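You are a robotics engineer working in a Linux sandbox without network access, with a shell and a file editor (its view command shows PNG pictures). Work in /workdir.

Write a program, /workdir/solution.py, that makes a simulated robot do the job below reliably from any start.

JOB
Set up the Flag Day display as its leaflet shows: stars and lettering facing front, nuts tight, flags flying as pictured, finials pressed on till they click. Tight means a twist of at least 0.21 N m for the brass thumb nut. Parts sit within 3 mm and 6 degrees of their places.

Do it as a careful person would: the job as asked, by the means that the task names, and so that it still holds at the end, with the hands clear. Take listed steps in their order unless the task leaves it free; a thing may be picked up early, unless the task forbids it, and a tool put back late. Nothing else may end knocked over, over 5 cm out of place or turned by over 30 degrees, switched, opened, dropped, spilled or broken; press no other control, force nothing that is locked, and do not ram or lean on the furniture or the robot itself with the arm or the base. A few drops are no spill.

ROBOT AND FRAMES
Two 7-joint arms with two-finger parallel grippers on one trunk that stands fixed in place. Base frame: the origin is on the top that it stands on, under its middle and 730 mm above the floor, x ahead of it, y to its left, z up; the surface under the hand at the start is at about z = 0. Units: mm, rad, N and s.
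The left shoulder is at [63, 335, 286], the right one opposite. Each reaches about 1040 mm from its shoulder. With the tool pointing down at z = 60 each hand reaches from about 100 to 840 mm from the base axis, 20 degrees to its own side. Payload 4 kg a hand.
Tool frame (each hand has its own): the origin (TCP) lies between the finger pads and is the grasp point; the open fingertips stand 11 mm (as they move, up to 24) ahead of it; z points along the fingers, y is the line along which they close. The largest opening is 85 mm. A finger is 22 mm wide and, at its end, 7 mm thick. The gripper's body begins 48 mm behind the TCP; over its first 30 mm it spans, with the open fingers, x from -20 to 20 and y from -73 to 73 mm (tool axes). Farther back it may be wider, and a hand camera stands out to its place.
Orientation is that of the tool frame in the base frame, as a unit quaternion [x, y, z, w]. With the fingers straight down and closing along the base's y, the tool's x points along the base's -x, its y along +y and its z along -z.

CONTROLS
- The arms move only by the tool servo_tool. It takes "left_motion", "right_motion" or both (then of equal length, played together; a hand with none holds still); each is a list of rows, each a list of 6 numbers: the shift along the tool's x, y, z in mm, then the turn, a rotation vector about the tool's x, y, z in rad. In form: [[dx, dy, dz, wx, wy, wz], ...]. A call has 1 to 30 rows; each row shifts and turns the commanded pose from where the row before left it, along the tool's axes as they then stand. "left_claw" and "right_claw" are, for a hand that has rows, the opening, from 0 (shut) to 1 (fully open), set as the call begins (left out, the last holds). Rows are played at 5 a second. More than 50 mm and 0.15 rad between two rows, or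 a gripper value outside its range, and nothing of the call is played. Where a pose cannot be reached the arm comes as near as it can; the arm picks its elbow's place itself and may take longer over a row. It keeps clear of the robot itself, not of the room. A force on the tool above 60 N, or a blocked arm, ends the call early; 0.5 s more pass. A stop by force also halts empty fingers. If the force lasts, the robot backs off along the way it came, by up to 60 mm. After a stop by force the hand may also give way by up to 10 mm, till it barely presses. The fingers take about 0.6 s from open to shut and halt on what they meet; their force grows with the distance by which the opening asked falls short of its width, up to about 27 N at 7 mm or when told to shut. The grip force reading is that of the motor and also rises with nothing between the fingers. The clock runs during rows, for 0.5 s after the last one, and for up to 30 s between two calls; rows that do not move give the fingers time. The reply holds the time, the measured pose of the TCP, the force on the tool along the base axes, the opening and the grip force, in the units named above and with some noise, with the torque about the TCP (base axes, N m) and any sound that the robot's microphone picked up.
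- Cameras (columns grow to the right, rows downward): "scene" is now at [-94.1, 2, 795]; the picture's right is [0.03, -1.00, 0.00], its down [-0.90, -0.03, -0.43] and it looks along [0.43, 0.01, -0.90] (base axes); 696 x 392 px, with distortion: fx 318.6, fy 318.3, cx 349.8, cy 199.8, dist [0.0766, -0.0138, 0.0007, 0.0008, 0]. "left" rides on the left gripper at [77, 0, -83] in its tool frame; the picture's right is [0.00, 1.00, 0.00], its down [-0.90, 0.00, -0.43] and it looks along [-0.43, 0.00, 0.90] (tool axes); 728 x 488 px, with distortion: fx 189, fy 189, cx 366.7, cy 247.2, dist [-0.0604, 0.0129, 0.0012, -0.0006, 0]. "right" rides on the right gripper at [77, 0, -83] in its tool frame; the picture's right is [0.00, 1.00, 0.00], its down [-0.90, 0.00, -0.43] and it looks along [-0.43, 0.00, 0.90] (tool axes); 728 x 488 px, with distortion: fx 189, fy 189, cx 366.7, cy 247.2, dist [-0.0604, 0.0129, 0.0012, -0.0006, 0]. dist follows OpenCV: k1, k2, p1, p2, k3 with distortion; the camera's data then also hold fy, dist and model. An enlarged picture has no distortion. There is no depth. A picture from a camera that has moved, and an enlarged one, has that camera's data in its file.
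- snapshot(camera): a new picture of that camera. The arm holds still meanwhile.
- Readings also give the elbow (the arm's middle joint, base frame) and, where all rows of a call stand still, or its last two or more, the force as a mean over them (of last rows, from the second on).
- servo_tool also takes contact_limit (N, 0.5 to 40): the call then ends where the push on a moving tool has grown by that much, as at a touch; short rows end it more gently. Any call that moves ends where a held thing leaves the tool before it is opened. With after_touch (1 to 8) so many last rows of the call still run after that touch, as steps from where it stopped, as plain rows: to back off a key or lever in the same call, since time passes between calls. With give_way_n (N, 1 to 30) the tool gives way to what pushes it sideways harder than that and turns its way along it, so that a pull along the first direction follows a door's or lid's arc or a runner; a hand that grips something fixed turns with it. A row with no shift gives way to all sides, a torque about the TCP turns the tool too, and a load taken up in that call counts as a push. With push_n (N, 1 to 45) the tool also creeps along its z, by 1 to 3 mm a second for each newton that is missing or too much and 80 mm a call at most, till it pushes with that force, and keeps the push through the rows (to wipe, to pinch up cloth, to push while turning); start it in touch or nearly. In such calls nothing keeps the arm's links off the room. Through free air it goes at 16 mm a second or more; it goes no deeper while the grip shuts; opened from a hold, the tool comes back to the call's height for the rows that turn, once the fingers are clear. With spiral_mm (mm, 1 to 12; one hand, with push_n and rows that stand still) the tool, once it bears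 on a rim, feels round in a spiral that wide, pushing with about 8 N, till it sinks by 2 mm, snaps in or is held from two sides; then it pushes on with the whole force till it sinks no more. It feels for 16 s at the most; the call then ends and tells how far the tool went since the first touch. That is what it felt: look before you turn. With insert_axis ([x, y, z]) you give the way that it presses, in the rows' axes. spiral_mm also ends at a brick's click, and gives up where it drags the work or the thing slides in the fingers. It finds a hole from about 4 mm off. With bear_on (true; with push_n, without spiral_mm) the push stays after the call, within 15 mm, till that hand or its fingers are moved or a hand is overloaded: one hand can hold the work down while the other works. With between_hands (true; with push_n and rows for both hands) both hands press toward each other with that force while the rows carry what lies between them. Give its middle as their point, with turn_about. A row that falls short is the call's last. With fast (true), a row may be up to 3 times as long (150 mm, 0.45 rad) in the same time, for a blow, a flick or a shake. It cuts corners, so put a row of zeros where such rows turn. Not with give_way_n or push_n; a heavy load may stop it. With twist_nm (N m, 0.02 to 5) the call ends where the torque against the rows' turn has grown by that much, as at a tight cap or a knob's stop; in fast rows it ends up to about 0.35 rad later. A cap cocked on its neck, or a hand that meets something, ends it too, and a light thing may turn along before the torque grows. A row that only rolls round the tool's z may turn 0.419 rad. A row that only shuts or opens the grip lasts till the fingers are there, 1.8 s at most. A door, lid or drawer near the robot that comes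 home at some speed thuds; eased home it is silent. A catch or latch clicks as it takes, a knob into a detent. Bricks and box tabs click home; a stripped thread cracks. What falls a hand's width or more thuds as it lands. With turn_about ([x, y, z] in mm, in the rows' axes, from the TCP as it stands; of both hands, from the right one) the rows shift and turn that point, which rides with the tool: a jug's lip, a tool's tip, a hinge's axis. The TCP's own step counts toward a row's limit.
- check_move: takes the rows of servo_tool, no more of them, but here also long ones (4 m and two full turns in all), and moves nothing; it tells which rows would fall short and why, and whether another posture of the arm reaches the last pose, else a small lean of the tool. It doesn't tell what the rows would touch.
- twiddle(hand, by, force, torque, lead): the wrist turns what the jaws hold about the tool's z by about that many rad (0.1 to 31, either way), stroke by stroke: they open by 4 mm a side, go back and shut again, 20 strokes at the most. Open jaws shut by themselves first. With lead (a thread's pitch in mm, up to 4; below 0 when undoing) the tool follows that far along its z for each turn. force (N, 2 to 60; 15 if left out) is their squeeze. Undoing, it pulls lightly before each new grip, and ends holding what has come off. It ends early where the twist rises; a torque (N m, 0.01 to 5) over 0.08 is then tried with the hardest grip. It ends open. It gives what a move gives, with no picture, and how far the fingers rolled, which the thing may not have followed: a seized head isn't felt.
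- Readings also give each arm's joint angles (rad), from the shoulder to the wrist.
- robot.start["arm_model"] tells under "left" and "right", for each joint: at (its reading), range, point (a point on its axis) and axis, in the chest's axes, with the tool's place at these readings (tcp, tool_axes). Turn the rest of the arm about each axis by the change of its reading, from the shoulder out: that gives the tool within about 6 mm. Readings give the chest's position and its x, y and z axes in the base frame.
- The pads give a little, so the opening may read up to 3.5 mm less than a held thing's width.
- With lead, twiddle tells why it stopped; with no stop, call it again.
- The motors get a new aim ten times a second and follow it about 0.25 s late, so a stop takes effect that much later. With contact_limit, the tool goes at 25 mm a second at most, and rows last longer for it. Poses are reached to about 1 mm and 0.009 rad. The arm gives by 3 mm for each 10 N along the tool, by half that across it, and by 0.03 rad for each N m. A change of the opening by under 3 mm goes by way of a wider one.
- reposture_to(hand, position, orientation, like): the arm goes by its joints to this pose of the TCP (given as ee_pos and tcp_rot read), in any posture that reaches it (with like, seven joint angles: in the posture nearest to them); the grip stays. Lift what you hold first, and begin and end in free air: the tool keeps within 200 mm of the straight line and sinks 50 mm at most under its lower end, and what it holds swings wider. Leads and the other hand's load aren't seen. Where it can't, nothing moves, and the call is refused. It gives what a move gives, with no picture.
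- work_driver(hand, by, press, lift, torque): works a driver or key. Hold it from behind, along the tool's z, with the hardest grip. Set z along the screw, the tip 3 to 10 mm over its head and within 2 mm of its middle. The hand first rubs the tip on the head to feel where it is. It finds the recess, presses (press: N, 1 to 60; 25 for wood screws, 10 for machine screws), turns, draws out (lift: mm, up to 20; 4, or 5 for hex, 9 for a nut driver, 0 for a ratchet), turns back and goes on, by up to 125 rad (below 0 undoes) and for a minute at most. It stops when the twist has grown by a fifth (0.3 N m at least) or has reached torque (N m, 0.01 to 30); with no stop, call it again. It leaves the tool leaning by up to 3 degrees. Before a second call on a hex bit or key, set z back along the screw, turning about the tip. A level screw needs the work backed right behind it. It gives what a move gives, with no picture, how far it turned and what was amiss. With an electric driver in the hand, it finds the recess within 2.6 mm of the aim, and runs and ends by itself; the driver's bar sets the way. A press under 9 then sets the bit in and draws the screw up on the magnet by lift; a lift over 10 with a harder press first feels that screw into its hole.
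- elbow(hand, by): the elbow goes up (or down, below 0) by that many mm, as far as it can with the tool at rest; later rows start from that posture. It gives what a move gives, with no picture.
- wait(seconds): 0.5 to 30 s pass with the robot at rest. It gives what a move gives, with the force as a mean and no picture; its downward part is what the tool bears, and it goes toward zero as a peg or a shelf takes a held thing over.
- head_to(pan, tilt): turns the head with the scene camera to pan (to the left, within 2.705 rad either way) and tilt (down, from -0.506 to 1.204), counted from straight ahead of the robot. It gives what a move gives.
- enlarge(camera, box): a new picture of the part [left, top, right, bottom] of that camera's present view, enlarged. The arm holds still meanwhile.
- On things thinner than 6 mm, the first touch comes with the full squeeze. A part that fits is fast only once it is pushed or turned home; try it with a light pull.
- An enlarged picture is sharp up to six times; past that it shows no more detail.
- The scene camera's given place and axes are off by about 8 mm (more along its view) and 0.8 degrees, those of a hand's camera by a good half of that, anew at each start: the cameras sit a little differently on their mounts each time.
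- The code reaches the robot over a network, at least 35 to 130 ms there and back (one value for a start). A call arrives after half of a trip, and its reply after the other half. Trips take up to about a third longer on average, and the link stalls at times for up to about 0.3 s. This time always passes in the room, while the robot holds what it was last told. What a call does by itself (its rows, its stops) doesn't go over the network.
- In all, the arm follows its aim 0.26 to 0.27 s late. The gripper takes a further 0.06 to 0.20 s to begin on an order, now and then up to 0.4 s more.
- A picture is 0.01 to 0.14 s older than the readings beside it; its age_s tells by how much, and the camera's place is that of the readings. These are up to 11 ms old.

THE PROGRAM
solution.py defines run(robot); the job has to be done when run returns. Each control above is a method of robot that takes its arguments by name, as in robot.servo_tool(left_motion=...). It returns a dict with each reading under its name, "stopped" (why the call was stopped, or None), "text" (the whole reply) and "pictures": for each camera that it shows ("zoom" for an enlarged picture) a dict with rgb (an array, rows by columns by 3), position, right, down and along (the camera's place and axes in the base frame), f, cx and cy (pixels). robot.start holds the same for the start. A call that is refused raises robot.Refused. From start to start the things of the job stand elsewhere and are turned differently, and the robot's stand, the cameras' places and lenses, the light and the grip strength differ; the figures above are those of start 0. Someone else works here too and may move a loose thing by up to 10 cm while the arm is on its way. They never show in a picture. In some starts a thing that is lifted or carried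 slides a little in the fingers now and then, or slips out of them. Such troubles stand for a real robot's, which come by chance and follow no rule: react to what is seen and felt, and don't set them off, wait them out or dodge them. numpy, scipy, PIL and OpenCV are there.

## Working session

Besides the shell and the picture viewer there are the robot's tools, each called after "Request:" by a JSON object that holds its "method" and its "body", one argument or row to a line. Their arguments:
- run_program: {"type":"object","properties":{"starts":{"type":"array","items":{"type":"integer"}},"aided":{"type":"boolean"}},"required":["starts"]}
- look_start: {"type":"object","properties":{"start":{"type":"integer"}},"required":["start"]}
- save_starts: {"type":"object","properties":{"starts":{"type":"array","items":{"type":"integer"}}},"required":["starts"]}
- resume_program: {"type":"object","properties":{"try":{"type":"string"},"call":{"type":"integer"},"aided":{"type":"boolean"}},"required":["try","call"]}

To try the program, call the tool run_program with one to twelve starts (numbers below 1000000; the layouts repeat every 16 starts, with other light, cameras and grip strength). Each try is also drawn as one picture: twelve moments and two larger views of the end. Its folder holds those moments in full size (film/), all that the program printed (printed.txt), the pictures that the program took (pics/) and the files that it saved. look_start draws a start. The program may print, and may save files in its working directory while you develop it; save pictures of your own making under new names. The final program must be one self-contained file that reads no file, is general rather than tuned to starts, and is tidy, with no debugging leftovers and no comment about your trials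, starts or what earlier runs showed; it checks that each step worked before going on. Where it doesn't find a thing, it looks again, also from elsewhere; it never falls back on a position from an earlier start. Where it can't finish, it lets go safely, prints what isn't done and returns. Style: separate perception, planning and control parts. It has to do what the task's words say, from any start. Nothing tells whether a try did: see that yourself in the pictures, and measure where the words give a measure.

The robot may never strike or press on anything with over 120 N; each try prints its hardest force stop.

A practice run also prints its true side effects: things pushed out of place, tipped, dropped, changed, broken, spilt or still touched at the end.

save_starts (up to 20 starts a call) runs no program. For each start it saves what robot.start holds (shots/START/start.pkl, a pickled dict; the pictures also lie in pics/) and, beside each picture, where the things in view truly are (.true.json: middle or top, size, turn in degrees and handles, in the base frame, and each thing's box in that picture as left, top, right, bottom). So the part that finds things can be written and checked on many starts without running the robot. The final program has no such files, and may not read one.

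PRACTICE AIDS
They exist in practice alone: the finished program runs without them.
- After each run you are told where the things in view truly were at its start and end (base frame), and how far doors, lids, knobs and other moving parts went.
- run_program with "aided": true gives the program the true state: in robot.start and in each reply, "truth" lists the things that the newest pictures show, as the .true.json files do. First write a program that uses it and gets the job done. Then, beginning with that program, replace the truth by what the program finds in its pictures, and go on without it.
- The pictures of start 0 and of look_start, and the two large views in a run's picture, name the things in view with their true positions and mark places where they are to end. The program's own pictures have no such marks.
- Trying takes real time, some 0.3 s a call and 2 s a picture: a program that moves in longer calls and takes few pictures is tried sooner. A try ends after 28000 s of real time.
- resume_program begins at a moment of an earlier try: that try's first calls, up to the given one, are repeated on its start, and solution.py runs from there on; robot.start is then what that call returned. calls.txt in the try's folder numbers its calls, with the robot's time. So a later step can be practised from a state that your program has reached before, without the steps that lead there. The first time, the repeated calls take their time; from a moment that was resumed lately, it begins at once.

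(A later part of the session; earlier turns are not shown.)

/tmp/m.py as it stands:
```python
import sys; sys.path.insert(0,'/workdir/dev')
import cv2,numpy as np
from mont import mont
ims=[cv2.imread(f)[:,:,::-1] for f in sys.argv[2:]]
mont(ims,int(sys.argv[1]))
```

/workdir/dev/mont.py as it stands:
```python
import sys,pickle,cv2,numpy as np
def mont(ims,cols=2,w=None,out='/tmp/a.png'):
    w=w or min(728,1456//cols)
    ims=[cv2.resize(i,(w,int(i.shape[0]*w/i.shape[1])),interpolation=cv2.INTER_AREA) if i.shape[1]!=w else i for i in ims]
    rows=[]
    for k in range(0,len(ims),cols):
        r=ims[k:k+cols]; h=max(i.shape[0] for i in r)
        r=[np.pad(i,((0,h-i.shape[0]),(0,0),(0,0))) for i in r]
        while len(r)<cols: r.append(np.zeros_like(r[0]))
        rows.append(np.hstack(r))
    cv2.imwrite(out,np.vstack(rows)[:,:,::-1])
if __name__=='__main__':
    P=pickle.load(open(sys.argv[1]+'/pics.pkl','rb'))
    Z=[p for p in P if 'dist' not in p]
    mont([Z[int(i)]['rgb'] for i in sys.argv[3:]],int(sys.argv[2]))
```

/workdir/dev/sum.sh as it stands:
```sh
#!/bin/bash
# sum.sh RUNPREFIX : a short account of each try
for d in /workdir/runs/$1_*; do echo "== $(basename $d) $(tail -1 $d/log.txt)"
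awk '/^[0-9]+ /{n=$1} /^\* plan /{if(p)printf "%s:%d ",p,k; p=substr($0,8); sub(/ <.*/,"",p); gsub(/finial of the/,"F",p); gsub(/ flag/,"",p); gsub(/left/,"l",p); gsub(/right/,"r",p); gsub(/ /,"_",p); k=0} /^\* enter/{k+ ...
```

```bash
cd /workdir; dev/sum.sh 032
```

```text
== 032_start10 END real 1310 s
plinth_r_0.37:1 arch_r_0.05:1 l_nut_r_0.08:1 r_nut_r_0.11:1 plaque_r_1.05:1 white_r_0.07:1 r_blue_r_0.75:1 l_blue_r_0.16:1 r_red_r_0.80:1 l_red_r_0.71:2 F_l_red_r_0.52:1 F_r_red_r_0.15:3 F_l_blue_r_0.12:1 F_r_blue_r_0.01:1 t-1.00 t2.00 t1.50 t2.50 t10.00 t-1.00 t2.50 t4.01 t2.50 t-0.49 t-1.49 t0.50 t-2.50 t2.50 t0.51 t-1.49 t1.50 t2.01 t3.00 t0.02 
 !490[F_white_r_0.08] * STOPPED the flags do not stay straight F_white_r_0.08:1
== 032_start12 END real 1205 s
plinth_r_0.50:1 arch_r_0.09:1 l_nut_r_0.16:1 r_nut_r_0.58:1 plaque_r_1.05:1 white_r_0.07:1 r_blue_r_0.84:1 l_blue_r_0.14:1 r_red_r_0.67:1 l_red_r_0.63:1 F_l_red_r_0.44:1 F_r_red_r_0.13:1 F_l_blue_r_0.12:1 F_r_blue_r_0.05:1 t2.50 t-2.00 t-6.50 t1.50 t1.50 t2.50 t-1.51 t1.00 t1.49 t1.50 F_white_r_0.09:1
== 032_start8 END real 1409 s

 !48[plinth_r_0.35] * sb: the plinth does not come home 
 !70[plinth_r_0.35] REFUSED plinth_r_0.35:3 arch_r_0.14:1 l_nut_r_0.08:1 r_nut_r_0.09:1 plaque_r_1.03:1 white_r_0.07:1 r_blue_r_0.81:1 l_blue_r_0.15:1 r_red_r_1.37:1 l_red_r_0.65:1 F_l_red_r_0.45:2 F_r_red_r_0.25:1 F_l_blue_r_0.05:1 F_r_blue_r_0.01:1 t1.50 t2.00 t-3.50 t2.00 t3.00 t1.50 t3.01 t1.00 t2.00 t0.50 t1.50 t-1.00 t1.51 t2.99 t0.50 t1.01 t-0.00 t-0.48 t-0.00 t0.50 F_white_r_0.08:1
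== 032_start9 END real 1140 s
plinth_r_0.37:1 arch_r_0.09:1 l_nut_r_0.20:1 r_nut_r_0.09:1 plaque_r_1.05:1 white_r_0.07:1 r_blue_r_0.90:1 
 !242[l_blue_r_0.16] REFUSED l_blue_r_0.16:1 r_red_r_1.09:1 l_red_r_0.63:1 F_l_red_r_0.47:1 F_r_red_r_0.19:1 F_l_blue_r_0.14:1 F_r_blue_r_0.17:1 t-1.01 t-1.00 t-5.50 t1.50 t-2.00 t-1.00 t-0.50 t0.50 t2.00 t-2.00 F_white_r_0.06:1
```

View /workdir/runs/032_start10/film.png

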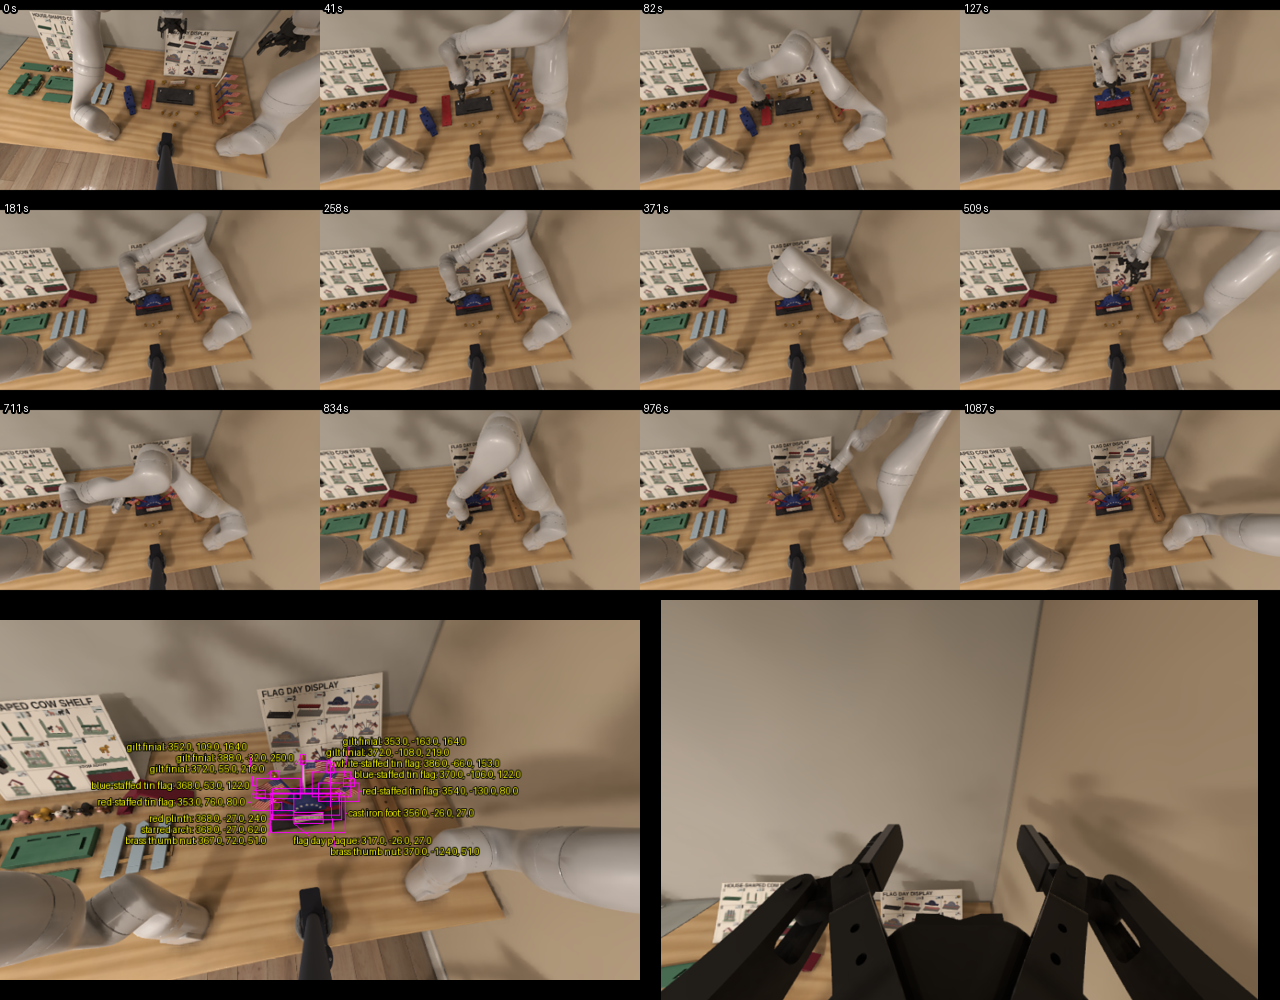

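```bash
cd /workdir/runs && grep -A1 -E "^\* twist" 030_start1/log.txt | grep -v '^--' | cut -c1-230 | head -8; grep -m1 -A1 "inspect arch" 030_start1/log.txt | cut -c1-200; awk '/^[0-9]+ /{n=$1} /^\* (flag|twist)/{print n, $0}' 032_start10/log.txt | tail -40 | sed 's/ sd \[[^]]*\]//; s/  */ /g' | paste - - | cut -c1-210
```

```text
* twists [0.05, 0.05, 0.35, 0.59, 0.64, 0.49, 0.25, 0.14, -0.12, 0.59, 0.47, 0.29, 0.17, -0.01, 0.25, 0.54]
123 servo {claw: 0.39} 2r0 r t290 p[371.6 54.6 69.6] F[0.6 -0.1 0.0] w32.6 g0 
* twists [0.17, 0.05, 0.47, 0.65, 0.59, 0.42, 0.22, 0.04, -0.1, 0.32, 0.49, 0.35, 0.17, -0.07, 0.56, 0.56]
174 servo {claw: 0.39} 2r0 r t413 p[381.4 -141.9 67.2] F[0.7 -0.6 2.9] w32.7 g0 
* twist left red flag -1.00
  truth {'name': 'red-staffed tin flag', 'centre': [370.0, -147.0, 80.0], 'size': [82.0, 8.0, 150.0], 'yaw': -84.0, 'tilt': 46, 'foot_top_z': [-1.0, 162.0]}
* twist right red flag 2.11
  truth {'name': 'red-staffed tin flag', 'centre': [370.0, -147.0, 80.0], 'size': [82.0, 8.0, 150.0], 'yaw': -84.0, 'tilt': 46, 'foot_top_z': [-1.0, 162.0]}
* inspect arch <376.40 -43.55 29.80 | 0.00 0.00 -87.04> fit[sup 0.99/0.95 n 197 v [0.13 0.28 0.58] mr [-1.1 -3.6  0. ] sd [0.07 0.08 0.22]] @o009
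  truth {'name': 'starred arch', 'centre': [376.0, -44.0, 62.0], 'size': [224.0, 54.0, 64.0], 'yaw': -87.0, 'tilt': 0, 'foot_top_z': [30.0, 94.0]}
407 * flag fit[sup 0.99/0.98 n 131 v [-0.77 -0.41 0. ] mr [9.4 2.2 0. ]] <-0.80 -0.27 0.00 | 0.54 0.14 -1.50> 0.98 @o063	407 * twist left red flag -1.00
409 * flag fit[sup 0.98/0.97 n 121 v [-0.12 0.14 0. ] mr [ 5.7 11.2 0. ]] <-0.29 0.22 0.00 | 0.31 0.65 -1.50> 0.97 @o064	409 * twist right red flag 2.00
411 * flag fit[sup 0.91/0.83 n 119 v [-1.2 -0.15 0. ] mr [15.7 -0.7 0. ]] <-1.19 0.08 0.00 | 0.90 -0.05 0.50> 0.88 @o065	411 * twist left blue flag 1.50
413 * flag fit[sup 0.97/0.95 n 112 v [ 0.66 -0.21 0. ] mr [-19.7 0.7 0. ]] <0.65 -0.51 0.00 | -1.13 0.06 1.00> 0.95 @o066	413 * twist right blue flag 2.50
415 * flag fit[sup 0.95/0.89 n 127 v [0.95 0.09 0. ] mr [-23.8 -0. 0. ]] <0.95 -0.27 0.00 | -1.35 0.18 7.50> 0.95 @o067	415 * twist white flag 10.00
427 * flag fit[sup 0.98/0.97 n 127 v [-0.2 -0.13 0. ] mr [6.7 4.5 0. ]] <-0.27 -0.03 0.00 | 0.38 0.26 0.00> 0.98 @o068	427 * twist left red flag -1.00
429 * flag fit[sup 0.99/0.98 n 122 v [ 0.05 -0.04 0. ] mr [-3.9 3.7 0. ]] <-0.01 -0.10 0.00 | -0.22 0.21 0.50> 0.96 @o069	429 * twist right red flag 2.50
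442 * flag fit[sup 0.92/0.87 n 124 v [-0.11 -0.03 0. ] mr [13.5 3.3 0. ]] <-0.16 0.17 0.00 | 0.78 0.16 2.50> 0.79 @o070	442 * twist left blue flag 4.01
452 * flag fit[sup 0.96/0.91 n 112 v [ 0.09 -0.04 0. ] mr [-6. 1.3 0. ]] <0.08 -0.13 0.00 | -0.35 0.08 -0.00> 0.96 @o071	452 * twist right blue flag 2.50
454 * flag fit[sup 0.91/0.81 n 126 v [0.1 0.03 0. ] mr [-16.2 -6.7 0. ]] <0.20 -0.21 0.00 | -0.92 -0.39 -0.50> 0.94 @o072	454 * twist white flag -0.49
456 * flag fit[sup 0.98/0.97 n 128 v [0.27 0.14 0. ] mr [7.2 4.1 0. ]] <0.21 0.25 0.00 | 0.41 0.24 -0.50> 0.98 @o073	456 * twist left red flag -1.49
458 * flag fit[sup 0.97/0.97 n 120 v [ 0.02 -0.01 0. ] mr [-5.5 -0.3 0. ]] <0.03 -0.10 0.00 | -0.32 -0.01 0.50> 0.96 @o074	458 * twist right red flag 0.50
460 * flag fit[sup 0.95/0.89 n 125 v [ 0.21 -0.01 0. ] mr [22.1 -2. 0. ]] <0.24 0.32 0.00 | 1.27 -0.06 -2.50> 0.94 @o075	460 * twist left blue flag -2.50
470 * flag fit[sup 0.96/0.91 n 112 v [-0.32 0.11 0. ] mr [-2.7 1.3 0. ]] <-0.34 0.07 0.00 | -0.15 0.08 -0.00> 0.96 @o076	470 * twist right blue flag 2.50
472 * flag fit[sup 0.95/0.90 n 134 v [-0.22 -0.03 0. ] mr [-6.7 -0.5 0. ]] <-0.22 -0.13 0.00 | -0.38 -0.02 1.00> 0.95 @o077	472 * twist white flag 0.51
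474 * flag fit[sup 0.96/0.96 n 127 v [-0.26 -0.16 0. ] mr [3.7 2. 0. ]] <-0.29 -0.10 0.00 | 0.21 0.11 0.00> 0.99 @o078	474 * twist left red flag -1.49
476 * flag fit[sup 0.94/0.92 n 117 v [ 0.39 -0.36 0. ] mr [-3.4 3.1 0. ]] <0.34 -0.41 0.00 | -0.19 0.18 1.00> 0.95 @o079	476 * twist right red flag 1.50
478 * flag fit[sup 0.88/0.79 n 119 v [-0.01 -0.02 0. ] mr [9.6 1.6 0. ]] <-0.03 0.13 0.00 | 0.55 0.07 2.00> 0.89 @o080	478 * twist left blue flag 2.01
480 * flag fit[sup 0.98/0.97 n 115 v [ 0.33 -0.14 0. ] mr [-1.3 -0.1 0. ]] <0.33 -0.15 0.00 | -0.07 -0.00 0.50> 0.97 @o081	480 * twist right blue flag 3.00
490 * flag fit[sup 0.91/0.84 n 129 v [0.12 0.01 0. ] mr [-2.6 -0.8 0. ]] <0.13 -0.03 0.00 | -0.15 -0.04 -0.50> 0.95 @o082	490 * twist white flag 0.02
```

```bash
cd /workdir/runs/032_start10 && python3 /tmp/m.py 3 o063.jpg o064.jpg o070.jpg o075.jpg o071.jpg o072.jpg
```

```text
(no output)
```

View /tmp/a.png

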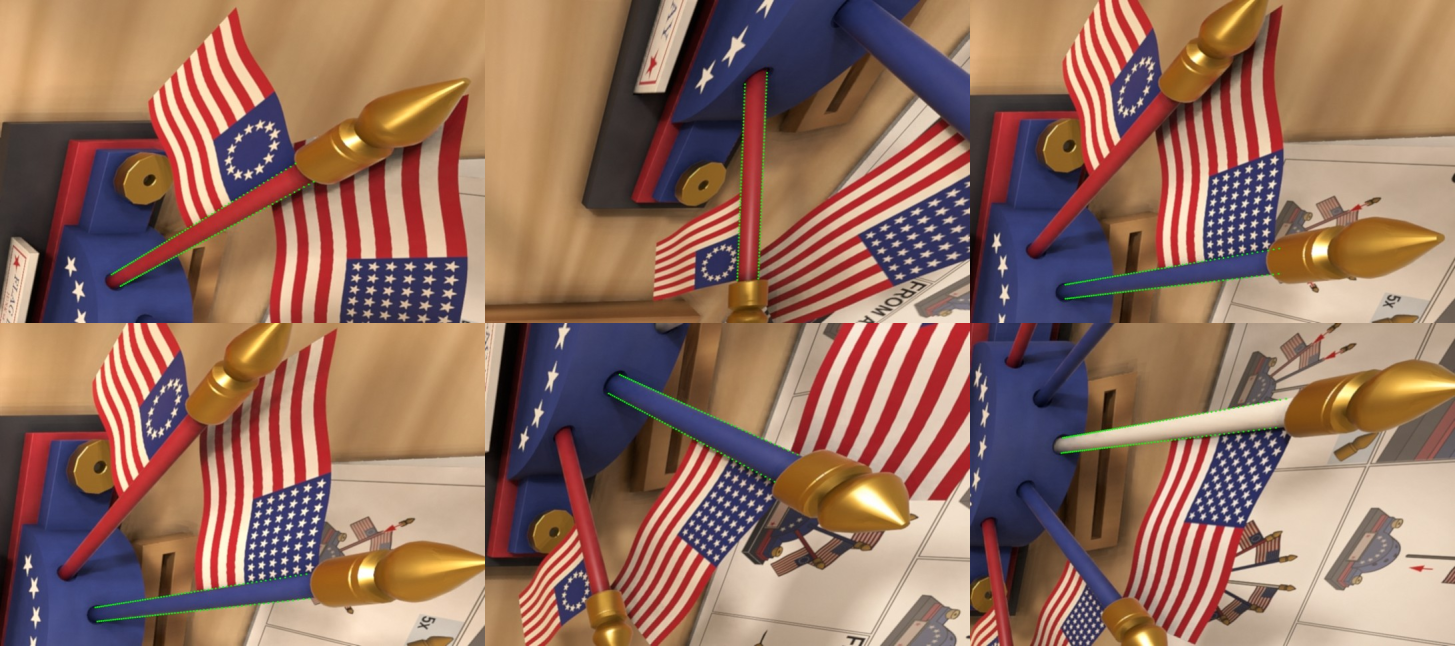

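```bash
cd /workdir; wc -l src/*.py dev/tail.py; ls runs | tail -8; cat dev/build.sh; cat dev/tail.py
```

```text
   341 src/a_models.py
   564 src/b_perception.py
   540 src/c_planning.py
   217 src/d_control.py
   679 src/e_job.py
   104 dev/tail.py
  2445 total
031_start11
031_start15
031_start35
031_start6
032_start10
032_start12
032_start8
032_start9
#!/bin/bash
# build.sh [state.pkl [experiment.py]]
cd /workdir; cat src/[a-e]_*.py dev/tail.py > solution.py
[ -n "$1" ] && echo "RESUME = '/workdir/runs/$1'" >> solution.py
[ -n "$2" ] && cat dev/$2 >> solution.py
python3 -m py_compile solution.py && echo built


# ---------------- development only ----------------
import os as _os, pickle as _pickle, time as _time, traceback as _tb, sys as _sys
_LOG = open('log.txt', 'w', buffering=1); _N = [0, 0]; _T0 = _time.time()
def _f(a):
    if isinstance(a, Fit): return 'fit[sup %.2f/%.2f n %d v %s mr %s sd %s]' % (a.support, a.weakest, a.count, np.round(a.values[:3], 2), np.round(a.values[3:6] * 1e3, 1), np.round(a.spread[:3], 2))
    if isinstance(a, np.ndarray) and a.shape == (4, 4): return '<%.2f %.2f %.2f | %.2f %.2f %.2f>' % (*a[:3, 3], *(Rotation.from_matrix(a[:3, :3]).as_euler('xyz') / DEG))
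    if isinstance(a, np.ndarray): return str(np.round(a, 2).tolist())
    if isinstance(a, (float, np.floating)): return '%.2f' % a
    return str(a)
def trace(*a, show=None):
    tag = ''
    if show:
        v, shape, pose = show; im = v.rgb.copy()
        pts, n, h = visible_edges(shape, inverse(v.pose) @ pose, v)
        for u, hh in zip(v.project(carry(pose, pts)), h): cv2.circle(im, (int(u[0] * 16), int(u[1] * 16)), 12, (255, 255, 0) if hh else (0, 255, 0), -1, cv2.LINE_AA, 4)
        _N[1] += 1; tag = ' @o%03d' % _N[1]; cv2.imwrite('o%03d.jpg' % _N[1], im[:, :, ::-1], [1, 90])
    _LOG.write('* ' + ' '.join(_f(x) for x in a) + tag + '\n')
def true_state(job, step):
    t = job.link.readings.get('truth'); key = step.shape.name.split()[0]
    if t:
        for x in (t['things'] if isinstance(t, dict) else t):
            if key in x['name'] and ('flag' in x['name']) == ('flag' in step.shape.name or key == 'plaque') and np.linalg.norm(np.array(x['centre']) - step.goal()[:3, 3]) < 140: _LOG.write('  truth %s\n' % {k: v for k, v in x.items() if k != 'box'})
_SHAPES = {s.name: s for s in [FOOT, PLINTH, ARCH, NUT, FINIAL, LEAFLET, PLAQUE, *FLAGS.values()]}
_SHAPES['in holder'] = PLAQUE_IN_HOLDER; _SHAPES['fallen'] = FALLEN_FINIAL; _JOB = []
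_init = Job.__init__
def _init2(self, robot): _init(self, robot); _JOB[:] = [self]
Job.__init__ = _init2
def _name(s): return s and next(k for k, v in _SHAPES.items() if v is s)
def _state(job):
    P = job.place; steps = [job.foot] + [s for st in job.stages for s in st]; T = P.room.things()
    ix = lambda t: T.index(t) if t in T else None
    return dict(things=[(t.shape.name, t.pose, t.certainty, _name(t.outline)) for t in T], steps={s.name: ix(s.thing) for s in steps},
                room={k: [ix(t) for t in getattr(P.room, k)] for k in ('leaflets', 'loose', 'mounted')},
                stands={'rack' if b is RACK else 'holder': p for b, p in P.room.stands.items()}, searches=P.searches, limit=P.room.right_limit, hand=P.hand.side, wood=P.head.camera.wood,
                hands={s: (h.stated_mount, h.mount, h.calibrated, h.camera.wood, h.load and h.load.name, h.in_hand, h.aim) for s, h in P.hands.items()},
                readings={k: v for k, v in P.link.readings.items() if k != 'pictures'}, start=P.link.robot.first, last=job.last_spot,
                source=job.handling and job.handling.source and job.handling.source.pose)
def checkpoint(place, step=None, **extra):
    _pickle.dump((_state(_JOB[0]), step and step.name, extra), open('state_%d.pkl' % _N[0], 'wb')); _LOG.write('# checkpoint %d\n' % _N[0])
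def _restore(robot, path):
    S, stepname, extra = _pickle.load(open(path, 'rb')); now = robot.start; robot.start = robot.first = S['start']
    job = Job(robot); P = job.place; P.link.readings.update(S['readings']); P.link.readings.update({k: v for k, v in now.items() if k != 'pictures'})
    T = [Thing(_SHAPES[t[0]], t[1], t[2], _SHAPES.get(t[3]) if len(t) > 3 else None) for t in S['things']]; P.room.foot = T[0]
    for k, v in S['room'].items(): setattr(P.room, k, [T[i] for i in v])
    steps = {s.name: s for s in [job.foot] + [s for st in job.stages for s in st]}
    for n, i in S['steps'].items(): steps[n].thing = None if i is None else T[i]
    if isinstance(S['stands'], dict): P.room.stands = {RACK if k == 'rack' else HOLDER: p for k, p in S['stands'].items()}; P.searches = S['searches']
    else: P.room.stands = {k: p @ inverse(k.pose) for p, h in S['stands'][2:] for k in (RACK, HOLDER) if np.allclose(h, k.half)}
    P.room.right_limit = S['limit']; P.hand = P.hands[S['hand']]; P.head.camera.wood = S['wood']; job.last_spot = S.get('last')
    for s, (sm, m, c, w, l, ih, aim) in S['hands'].items():
        h = P.hands[s]; h.aim = aim; h.stated_mount, h.mount, h.calibrated, h.camera.wood, h.load, h.in_hand = sm, m, c, w, l and _SHAPES[l], ih
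    if stepname:
        H = job.handling = Handling(P, steps[stepname]); H.like = extra.get('like'); H.way_out = H.goal()[:3, 2]
        if S.get('source') is not None: H.source = Thing(H.shape, S['source'])
    return job
def _short(l):
    for a, b in (('np.float64', ''), (" hand): the force on the tool changed by as much as was asked; the commanded pose now lies on the row's line, as far along as the tool got", ') TOUCH'), ('stopped=stopped in ', ''), ("'camera': ", ''), ("'contact_limit'", 'lim'), ("'right_claw'", 'claw'), ("'left_claw'", 'claw'), (', ', ' '), ('[0.0 0.0 0.0]', '0')): l = l.replace(a, b)
    return l
class _Spy:
    def __init__(s, r): s.r, s.start, s.first, s.Refused = r, r.start, r.start, r.Refused
    def __getattr__(s, name):
        def call(**k):
            side = k.get('hand') or ('left' if 'left_motion' in k else 'right'); rows = k.get(side + '_motion')
            a = {x: (round(y, 2) if isinstance(y, float) else y) for x, y in k.items() if 'motion' not in x and x not in ('position', 'orientation', 'like', 'hand')}
            try: r = getattr(s.r, name)(**k)
            except s.Refused as e: _LOG.write('REFUSED %s %s %s\n' % (name, k, e)); raise
            _N[0] += 1; line = '%d %s %s' % (_N[0], name[:5], a or '')
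            if rows: line += ' %dr%s' % (len(rows), _f(np.sum(rows, axis=0)[:3]))
            if side + '_ee_pos' in r and name not in ('head_to',):
                line += ' %s t%.0f p%s F%s w%s g%.0f' % (side[0], r['clock'], r[side + '_ee_pos'], r[side + '_force'], r[side + '_gripper_width'], r[side + '_grasp_force'])
                if 'like' in k: line += ' dq%.2f' % np.abs(np.array(k['like']) - r[side + '_joint angles']).max()
                known = tuple(x + ':' for x in r)
                line += ' ' + ' | '.join(l for l in r['text'].split('\n') if l.strip() and not l.startswith(known))
                line += ''.join(' %s=%s' % (x, r[x]) for x in r if r[x] is not None and 'joints allow' not in x and not x.startswith('stopped in') and x not in ('text', 'pictures', 'clock', 'truth') and not x.startswith(('left_', 'right_', 'chest', 'head ')))
            _LOG.write(_short(line) + '\n'); return r
        return call
_look = Hand.look
def _keep(self, *a, **k):
    v = _look(self, *a, **k)
    _pickle.dump(dict(png=cv2.imencode('.png', v.rgb)[1], pose=v.pose, f=v.f, centre=v.centre, wood=v.wood, tool=v.tool, opening=self.opening, in_hand=self.in_hand,
                      screens=[(type(b).__name__, b.pose, b.half) for b in v.screens]), open('v%d.pkl' % _N[0], 'wb')); return v
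Hand.look = _keep
_fetch = Handling.fetch; DROP = {}
def _fetch_and_drop(self, plan):
    _fetch(self, plan)
    if 'truth' in self.place.link.robot.first and self.step.name in DROP:
        up, tip = DROP.pop(self.step.name); h = self.hand; trace('TEST DROP', up, tip)
        h.glide(shift(z=up) @ h.aim @ turn(tip * Y)); h.play([STILL] * 2, self.step.width + 6); h.squeeze()
Handling.fetch = _fetch_and_drop
_run = run
def run(robot):
    spy = _Spy(robot)
    try:
        if RESUME:
            _N[0] = int(RESUME.split('_')[-1][:-4]); experiment(_restore(spy, RESUME))
        else: _run(spy)
    except Exception: _LOG.write(_tb.format_exc()); print(_tb.format_exc()[-600:])
    _LOG.write('END real %.0f s\n' % (_time.time() - _T0))
def experiment(job):
    if job.handling: H = job.handling; H.measure_grip(); H.insert(); H.let_go(); H.inspect(); job.handling = None
    job.do_all()
RESUME = None
```

```bash
cd /workdir; cat src/e_job.py | sed -n 1,420p
```

```text
# ======================================================================================
# The job
# ======================================================================================

def around(pose, points, margin):
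    """The points as the pose carries them, spread out by the margin."""
    return np.vstack([carry(pose, points) + margin * way for way in np.vstack([np.eye(3), -np.eye(3)])])


def square(centre, half, top=0.0):
    return block((centre[0] - half, centre[0] + half), (centre[1] - half, centre[1] + half), (0, top))


class Workplace:
    """The robot at its table: gets the hands about and keeps what is known of the room up to date."""

    def __init__(self, robot):
        self.link = Link(robot)
        self.head, self.hands = Head(self.link), {side: Hand(self.link, side) for side in ("left", "right")}
        self.hand = None        # the hand that is at work; the other one is parked
        self.searches = 0       # how often a part has gone missing
        columns = [hand.arm.boxes(hand.posture)[0] for hand in self.hands.values()]
        self.room = Room(columns, min(-430.0, self.hands["right"].rightmost() - 12))

    # ---- Getting about ----

    def obstacles(self, hand=None):
        other = next(other for other in self.hands.values() if other is not (hand or self.hand))
        return self.room.boxes() + other.arm.boxes(other.posture)

    def travel(self, goal, posture):
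        self.hand.travel(goal, posture, self.obstacles())

    def park(self, hand):
        if np.abs(hand.posture - hand.arm.parked)[:6].max() > 0.1:
            hand.travel(hand.arm.forward(hand.arm.parked[None])[0][0], hand.arm.parked, self.obstacles(hand))

    def take_over(self, side):
        """Brings that hand into play."""
        if self.hand is not self.hands[side]:
            if self.hand:
                self.park(self.hand)
            self.hand = self.hands[side]
        if not self.hand.calibrated:
            self.calibrate()

    def go_to_view(self, target, span, **wishes):
        if not self.hand.load:
            self.hand.set_fingers(FULL_OPENING)
        tool, posture, cost = best_viewpoint(self.hand.arm, target, span, self.hand.bulk(), self.obstacles(), **wishes)
        if not np.isfinite(cost):
            raise Setback("no place to look from")
        self.travel(tool, posture)

    # ---- Looking ----

    def look(self, points, screens=()):
        """A view from the working hand that knows what stands in the way."""
        fixed = TRUNK + [leaflet.boxes()[0] for leaflet in self.room.leaflets] + self.room.columns
        return self.hand.look(points, fixed + list(screens))

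    def find_foot(self):
        """Finds the foot and the leaflets with the head's camera."""
        for pan in (-0.15, 0.3, -0.6):
            view = self.head.look(pan)
            leaflets = [Thing(LEAFLET, pose) for pose in find_leaflets(view)]
            view.screens = TRUNK + [box for hand in self.hands.values() for box in hand.arm.boxes(hand.posture)]
            view.screens += [leaflet.boxes()[0] for leaflet in leaflets]
            fits = [fit for _, fit in find_on_table(view, [FOOT], lambda point: 100 < point[0] < 650)]
            if fits and leaflets:
                self.room.foot, self.room.leaflets = Thing(FOOT, max(fits, key=lambda fit: fit.count).pose), leaflets
                return
        raise Setback("the foot is not in sight")

    def calibrate(self):
        """Measures where the hand's camera really sits, and where the foot is, from views around the foot."""
        hand, foot, views = self.hand, self.room.foot, []
        span = max([260] + [box.corners()[:, 2].max() + 170 for box in boxes_of(self.room.mounted)])
        for offset, azimuth in ((0, -90), (-75, 180), (75, 180), (0, 90)):
            self.go_to_view(foot.pose[:3, 3] + offset * Y, span, azimuth=azimuth * DEG)
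            if hand.camera.wood is None:
                hand.look()
            views.append(self.look(around(foot.pose, FOOT.points, 30), boxes_of(self.room.mounted)))
        guesses = [fit.pose for view in views[1:3] for _, fit in find_on_table(view, [FOOT])] if not self.room.mounted else []
        guess = min(guesses, key=lambda pose: distance(pose, foot.pose), default=foot.pose)
        fit, mount = fit_mount(views, hand.mount, guess)
        for view in views:
            view.pose = view.tool @ mount
        pose = face_by_holes(FOOT, views, fit.pose) if not self.room.mounted else fit.pose
        if not fit.holds(0.6) or pose is None:
            raise Setback("the foot is not clear in the pictures")
        fit, hand.mount = fit_mount(views, mount, pose)
        trace("calibrated", fit.pose, fit)
        hand.calibrated = True
        self.room.move_foot(fit.pose)

    def refind_display(self):
        """Looks from two sides whether the foot, with what is mounted on it, has been moved, and where to."""
        def refined(pose):
            for view, screens in zip(views, fixed):
                view.screens = screens + [box.moved(pose @ inverse(foot.pose)) for box in boxes_of(self.room.mounted)]
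            return fit_on_table(FOOT, views, pose, 6)

        foot, views = self.room.foot, []
        for azimuth in (-90, 90):
            self.go_to_view(foot.pose[:3, 3], 400, azimuth=azimuth * DEG)
            views.append(self.look(square(foot.pose[:3, 3], 230), self.hand.load_boxes()))
        fixed, top = [view.screens for view in views], [foot, *self.room.mounted[:2]][-1]
        raised = replace(top.shape, rests=[shift(z=top.pose[2, 3])])
        found = [fit.pose for view in views for _, fit in find_on_table(view, [raised], lambda point: np.linalg.norm(point - top.pose[:3, 3]) < 170)]
        found = [min((pose, pose @ turn(np.pi * Z)), key=lambda option: angle_between(option, top.pose)) for pose in found]
        fit = max((refined(pose @ inverse(top.pose) @ foot.pose) for pose in [top.pose] + found), key=lambda option: option.score)
        trace("display", inverse(foot.pose) @ fit.pose, fit, show=(views[0], FOOT, fit.pose))
        if fit.holds(0.7) and np.linalg.norm(carry(fit.pose, FOOT.points) - carry(foot.pose, FOOT.points), axis=1).max() > 2:
            self.room.move_foot(fit.pose)

    def on_free_table(self, point):
        behind = any(y > 0 and abs(x) < LEAFLET_HALF for x, y, _ in (carry(inverse(leaflet.pose), point) for leaflet in self.room.leaflets))
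        near = 30 < point[0] < 720 and point[1] < self.room.foot.pose[1, 3] + 500
        return near and not behind and self.room.foot.boxes()[0].gaps(point) > 5

    def note(self, outline, fit, view):
        """Enters a loose part that was seen, or sharpens what is known of it."""
        shape, pose = PART_OF.get(outline, outline), fit.pose
        if shape is ARCH:
            pose = face_by_holes(ARCH, [view], pose)
        if outline is PLAQUE_IN_HOLDER:
            pose = face_by_lettering([view], pose) if fit.holds(0.85, 0.6) and fit.count > 22 else None
        same = [thing for thing in self.room.known(shape) if np.linalg.norm(thing.middle() - Thing(shape, fit.pose).middle()) < 16]
        certainty = fit.score - 100 * (outline is FALLEN_FINIAL)     # from afar, one that stands can look as if it lay
        if pose is not None and all(thing.certainty < certainty for thing in same):
            self.room.loose = [thing for thing in self.room.loose if thing not in same] + [Thing(shape, pose, certainty, outline)]
            if shape is PLAQUE:
                self.room.stands[HOLDER] = self.room.known(PLAQUE)[0].pose @ shift(z=-HOLDER_FLOOR)

    def scan(self, centre, azimuth=None):
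        """Looks at the table around that spot and notes the loose parts on it."""
        self.go_to_view(centre * (1, 1, 0), 330, azimuth=azimuth)
        view = self.look(square(centre, 170), boxes_of(self.room.mounted))
        for outlines in ([PLINTH], [ARCH], [NUT, FINIAL] + [FALLEN_FINIAL] * (self.searches > 0), [PLAQUE_IN_HOLDER]):
            if self.room.missing(PART_OF.get(outlines[-1], outlines[-1]), self.room.mounted):
                for outline, fit in find_on_table(view, outlines, self.on_free_table):
                    trace("seen", outline.name, fit.pose, fit)
                    self.note(outline, fit, view)

    def scan_rack(self):
        centre, views = self.room.foot.pose[:3, 3] - 270 * Y, []
        for dx in (90, -90):
            self.go_to_view(centre + (dx, 110, 100), 300, azimuth=-90 * DEG)
            views.append(self.look(square(centre, 190, 190), boxes_of(self.room.mounted)))
        rack, votes = find_rack(views, np.arange(60, 620, 2.0), np.arange(centre[1] - 220, centre[1] + 150, 2.0), RACK_ORDER)
        trace("rack", rack, votes)
        if votes.max() < 0.3:
            raise Setback("no flag is seen in the rack")
        self.room.loose = [thing for thing in self.room.loose if thing.shape not in FLAGS.values()]
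        self.room.loose += [Thing(FLAGS[colour], rack @ rack_slot(k)) for k, colour in enumerate(RACK_ORDER) if votes[k] > 0.3]
        self.room.stands[RACK] = rack
        beyond = RACK.moved(rack).corners()[:, 1].min() - BANNER_LENGTH
        edge = find_table_edge(views, np.arange(beyond - 250, beyond, 2.0))
        trace("edge", edge, beyond)
        self.room.right_limit = min(self.room.right_limit, beyond - 30 if edge is None else edge + 5)

    def search(self, shapes, near, most=None):
        """Scans the table from that spot outwards, and from two sides, till all parts of these shapes are known."""
        foot = self.room.foot.pose[:3, 3]
        spots = [np.array([x, foot[1] + dy, 0.0]) for x, dy in product((190, 420), (-220, -20, 180, 380))]
        spots = [near] + sorted(spots, key=lambda spot: np.linalg.norm(spot - near))
        for azimuth, spot in list(product((2.0 * self.searches or None, 2.0 * self.searches + np.pi / 2), spots))[:most]:
            if any(self.room.missing(shape, self.room.things()) for shape in shapes):
                with suppress(Setback):
                    self.scan(spot, azimuth)

    def survey(self):
        for hand in self.hands.values():
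            self.park(hand)
        self.find_foot()
        self.take_over("right")
        foot = self.room.foot.pose[:3, 3]
        for dx, dy in ((110, 0), (-130, 0), (-40, 250)):
            self.scan(foot + (dx, dy, 0))
        self.scan_rack()
        self.search((PLINTH, ARCH, NUT, PLAQUE, FINIAL), foot + (-100, 100, 0), most=6)
        for thing in self.room.things():
            trace(thing.shape.name, thing.pose, thing.certainty)

    def look_again(self, shape, near):
        """Looks for a missing part: near that spot, and everywhere if there is no other one to go on with."""
        self.searches += 1
        if shape in FLAGS.values():
            self.scan_rack()
        else:
            self.search([shape], near, most=2 if self.room.known(shape) else None)

    def sight_flag(self, flag):
        """Where a mounted flag really is and how its banner flies; None if it is not there."""
        banner, normal = flag.boxes()[1].pose[:3, 3], self.room.foot.pose[:3, 1]
        for attempt in range(3):
            if attempt or not self.hand.sees(flag.boxes()[1].corners(), normal):
                self.go_to_view(banner, 190 + 40 * attempt, across=normal, azimuth=(None, 90 * DEG, -90 * DEG)[attempt])
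            sight = np.vstack([around(flag.pose, flag.shape.points, 15), flag.boxes()[1].corners()])
            view = self.look(sight, boxes_of(thing for thing in self.room.mounted if thing is not flag))
            fit = fit_mounted_staff(flag.shape, view, flag.pose)
            pose, agreement = find_banner(flag.shape, view, fit.pose)
            trace("flag", fit, inverse(flag.pose) @ pose, agreement, show=(view, flag.shape, fit.pose))
            if fit.holds(0.4) and agreement > 0.45:
                return pose
        return None


class Handling:
    """Takes one part, in the working hand, from where it lies to the seat of its step."""

    def __init__(self, place, step):
        self.place, self.room, self.hand = place, place.room, place.hand
        self.step, self.shape = step, step.shape
        self.like = np.eye(4)       # how the part is to be turned in its seat, among the turns that are alike
        self.correction = np.eye(4)     # takes the seat to where the hand's camera sees it
        self.source = None          # the part as it lay
        self.taken_at = None        # the tool's pose when it took the part
        self.way_out = Z            # the way the hand came in

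    def goal(self):
        return self.correction @ self.step.goal() @ self.like

    def offset(self):
        """Where the held part is, in the frame of its seat."""
        return inverse(self.goal()) @ self.hand.held

    def tool_for(self, offset):
        return self.goal() @ offset @ inverse(self.hand.in_hand)

    # ---- Taking and letting go ----

    def fetch(self, plan):
        hand, thing = self.hand, plan.thing
        hand.set_fingers(self.step.width + self.step.play)
        self.place.travel(plan.pick.hover, plan.pick.posture)
        self.room.loose.remove(thing)
        view = self.place.look(around(thing.pose, self.shape.points, 12), boxes_of(self.room.mounted))
        if self.shape in FLAGS.values() and upright(thing.pose):
            view.screens += self.room.stand_boxes() + thing.boxes()[1:]
            fit, needed = fit_staff(self.shape, view, plan.pick.part, -150, 0.008), 0.55
        else:
            fit, needed = fit_on_table(thing.outline or self.shape, [view], plan.pick.part, 8), 0.62
        trace("pick", self.step.name, plan.pick.part, fit, show=(view, self.shape, fit.pose))
        if not fit.holds(needed) or distance(fit.pose, thing.pose) > 8:
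            raise Setback(f"the part for the {self.step.name} is not where it was")
        goal, self.way_out = fit.pose @ plan.grip, unit(plan.pick.hover[:3, 3] - (plan.pick.part @ plan.grip)[:3, 3])
        hand.feel_towards(goal, 6.0)
        if distance(hand.tool, goal) > 4:
            raise Setback(f"the fingers met something on their way to the part for the {self.step.name}")
        hand.squeeze()
        if not hand.holds(self.step.width):
            raise Setback(f"the fingers missed the part for the {self.step.name}")
        self.source, self.taken_at = replace(thing, pose=fit.pose), hand.tool
        hand.load, hand.in_hand = self.shape, frame((inverse(hand.tool) @ goal)[:3, 3] * (1, 0, 1)) @ inverse(plan.grip)
        hand.move_by(self.source.way_out(), 10.0)

    def let_go(self):
        self.hand.set_fingers(max(self.step.width, self.hand.opening) + 5)
        self.hand.load = None
        self.hand.move_by(HOVER * self.way_out)

    def put_back(self):
        """Sets the held part down where it was taken from."""
        back = Handling(self.place, self.step.towards(self.source.pose))
        back.hover()
        if back.step.entry > 1:
            back.enter(np.eye(4), 4.0)
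        self.hand.feel_towards(back.tool_for(shift(z=-8)), 4.0, 1.5)
        back.let_go()
        self.room.loose.append(replace(self.source, pose=back.goal()))

    def set_down(self):
        """Lowers the part, as it is held, onto a free spot of the table."""
        hand, bulk = self.hand, self.hand.bulk()
        lowest = (carry(hand.tool, bulk[:, :3])[:, 2] - bulk[:, 3]).min()
        tools = np.array([shift(*(spot - hand.held[:3, 3])[:2], 30 - lowest) @ hand.tool for spot in self.room.free_spots()])
        costs, postures = rate(hand.arm, tools[:, None], bulk, self.place.obstacles())
        if not np.isfinite(costs.min()):
            raise DeadEnd(f"there is no room to set the {self.step.name} down")
        self.place.travel(tools[costs.argmin()], postures[costs.argmin()])
        hand.feel_towards(shift(z=-45) @ hand.aim, 3.0, 2.0)
        self.way_out = Z
        self.let_go()

    # ---- Measuring ----

    def measure_grip(self, slide=2.0):
        """Measures how the part sits in the fingers; slide is how far it may have slid along its own z.
        Returns how far that is from what was thought."""
        hand, shape, before = self.hand, self.shape, self.hand.held
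        if not hand.holds(self.step.width):
            raise Setback(f"the {self.step.name} slipped out of the fingers")
        pads, screens = carry(hand.tool, (fingertip(self.step.width) - 8) * Z), boxes_of(self.room.mounted)
        sight = around(before, shape.points, 12)
        if shape in FLAGS.values():
            screens.append(Box.spanning((-12, 12), (-6, 6), (-20, 24)).moved(hand.tool))
            sight = around(before, np.outer((0, 90), Z), 26)
        view = self.place.look(sight, screens)
        fit = locate_held(shape, view, view.tool @ hand.in_hand, pads, slide)
        trace("in hand", inverse(view.tool @ hand.in_hand) @ fit.pose, fit, show=(view, shape, fit.pose))
        if fit.holds(0.5):
            hand.in_hand = inverse(view.tool) @ fit.pose
        return np.linalg.norm(carry(hand.held, shape.points) - carry(before, shape.points), axis=1).max()

    def measure_base(self):
        """Measures the part that this one goes on, in the same pose of the hand. Returns whether it is plainly in its place."""
        if not self.step.base:
            return True
        base, seat = self.step.base.thing, self.step.goal()
        screens = self.hand.load_boxes()
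        screens += boxes_of(thing for thing in self.room.mounted if thing is not base and (base.shape is FOOT or thing.shape is not PLINTH))
        if base.shape in FLAGS.values():
            view = self.place.look(carry(seat, block((-25, 25), (-25, 25), (-60, 30))), screens + base.boxes()[1:])
            fit, play = fit_staff(base.shape, view, base.pose, SOCKET_DEPTH / 2, 0.003), 11.0
        else:
            view = self.place.look(around(base.pose, base.shape.points, 10), screens)
            fit, play = fit_pose(base.shape, [view], base.pose, base.pose, (1, 1, 0, 0, 0, 0.01), 4), 2.2
        trace("base", (inverse(seat) @ fit.pose @ inverse(base.pose) @ seat)[:3, 3], fit, show=(view, base.shape, fit.pose))
        near = distance(fit.pose @ inverse(base.pose) @ seat, seat) < play
        self.correction = fit.pose @ inverse(base.pose) if near and fit.holds(0.5) else np.eye(4)
        return near and fit.holds(0.65)

    def hover(self, tried=None):
        """Brings the held part over its seat, and measures both there."""
        doubted = False
        for _ in range(5):
            reach = plan_hover(self.hand.arm, self.step, inverse(self.hand.in_hand), self.place.obstacles(), tried)
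            self.like, self.way_out = inverse(self.step.goal()) @ reach.part, self.step.goal()[:3, 2]
            self.place.travel(reach.hover, reach.posture)
            moved = self.measure_grip()
            if self.taken_at is not None and self.shape in FLAGS.values() and moved < 4:
                self.source.pose = self.taken_at @ self.hand.in_hand
            self.taken_at = None
            if moved > 7:
                continue
            if self.measure_base() or doubted:
                return
            self.place.refind_display()
            doubted = True
        raise Setback(f"the {self.step.name} cannot be brought over its seat")

    # ---- Seating ----

    def enter(self, stance, depth, rounds=(2, 8, 14)):
        """Feels the held part, in that pose relative to its seat, into the seat's mouth and that much deeper.
        rounds tells how many spots are tried from one measuring to the next."""
        hand, mouth = self.hand, self.step.entry

        def tool_at(height):
            return self.tool_for(stance @ shift(*search.aim, height))

        for number, pecks in enumerate(rounds):
            if number:
                hand.move_by(18 * self.way_out)
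                self.measure_grip(0.4)
                self.measure_base()
            search = HoleSearch()
            hand.feel_towards(tool_at(mouth + 3), 4.0)
            for peck in range(pecks):
                top = tool_at((inverse(stance) @ self.offset())[2, 3] + 1.5 * (peck > 0))
                rows = rows_between(hand.aim, top, 3.0) + [STILL] + rows_between(top, tool_at(mouth - depth - 2.5), 0.8)
                hand.play(rows[:29] + [STILL], contact_limit=3.0)
                *spot, height = (inverse(stance) @ self.offset())[:3, 3]
                trace("enter", search.aim, inverse(stance) @ self.offset())
                if not hand.holds(self.step.width):
                    raise Setback(f"the {self.step.name} slipped out of the fingers")
                if height < mouth - depth:
                    hand.in_hand = hand.in_hand @ shift(*-(spot + search.aim) / 2)
                    return
                search.missed_at(np.array(spot))
            if abs(mouth - height) > 0.9:
                hand.in_hand = hand.in_hand @ shift(z=mouth - height)
        raise Setback(f"the {self.step.name} does not go in")

    def touch_off(self):
        """Touches the top of the stud beside the nut's bore, which tells how far the nut stands out of the fingers."""
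        hand, mouth, beside = self.hand, self.step.entry, frame(4 * self.hand.tool[:3, 1])
        hand.feel_towards(beside @ self.tool_for(shift(z=mouth + 4)), 3.0)
        if not hand.feel_towards(beside @ self.tool_for(shift(z=mouth - 6)), 2.5, 0.8)["stopped"]:
            raise Setback(f"the stud for the {self.step.name} is not felt")
        trace("touch off", self.offset())
        hand.in_hand = hand.in_hand @ shift(z=mouth - self.offset()[2, 3])
        hand.move_by(4 * self.way_out)
        self.measure_grip(0.1)

    def slide_home(self):
        for _ in range(4):
            if self.offset()[2, 3] > 6:
                self.hand.feel_towards(self.tool_for(shift(z=3)), 6.0, 2.5)
            touched = self.hand.feel_towards(self.tool_for(shift(z=min(self.offset()[2, 3], 0) - 5)), 4.0, 0.8)["stopped"]
            trace("home", self.offset())
            if touched and self.offset()[2, 3] < 2.5:
                return
            if self.offset()[2, 3] < -8:
                break
        if not touched or self.offset()[2, 3] > 9:
            raise Setback(f"the {self.step.name} does not come home")

    def slot_in(self):
        """Sets the plaque in with its held end first, and draws that end against the end of the slot."""
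        hand, end = self.hand, np.sign(inverse(self.hand.in_hand)[0, 3]) * X

        def slanted(inset, height, angle):
            return frame((PLAQUE_HALF - inset) * end + height * Z) @ turn(angle * np.cross(Z, end)) @ frame(-PLAQUE_HALF * end)

        self.enter(slanted(6, 0, 6 * DEG), 4.0)
        for height, angle in ((5, 6 * DEG), (1, 0.0)):
            inset = PLAQUE_HALF - carry(inverse(self.goal()) @ hand.aim @ hand.in_hand, PLAQUE_HALF * end) @ end
            hand.feel_towards(self.tool_for(slanted(inset + 0.5, height, angle)), 4.0, 1.0)
            hand.feel_towards(frame((inset + 5) * self.goal()[:3, :3] @ end) @ hand.aim, 2.5, 0.8)
            trace("drawn", self.offset())

    def press_on(self):
        """Presses the finial on till it clicks: as it is held, and if it slides in the fingers, on its point."""
        hand, clicks = self.hand, self.place.link.clicks
        for depth, force in ((5.5, 11.0), (9.0, 7.0)):
```

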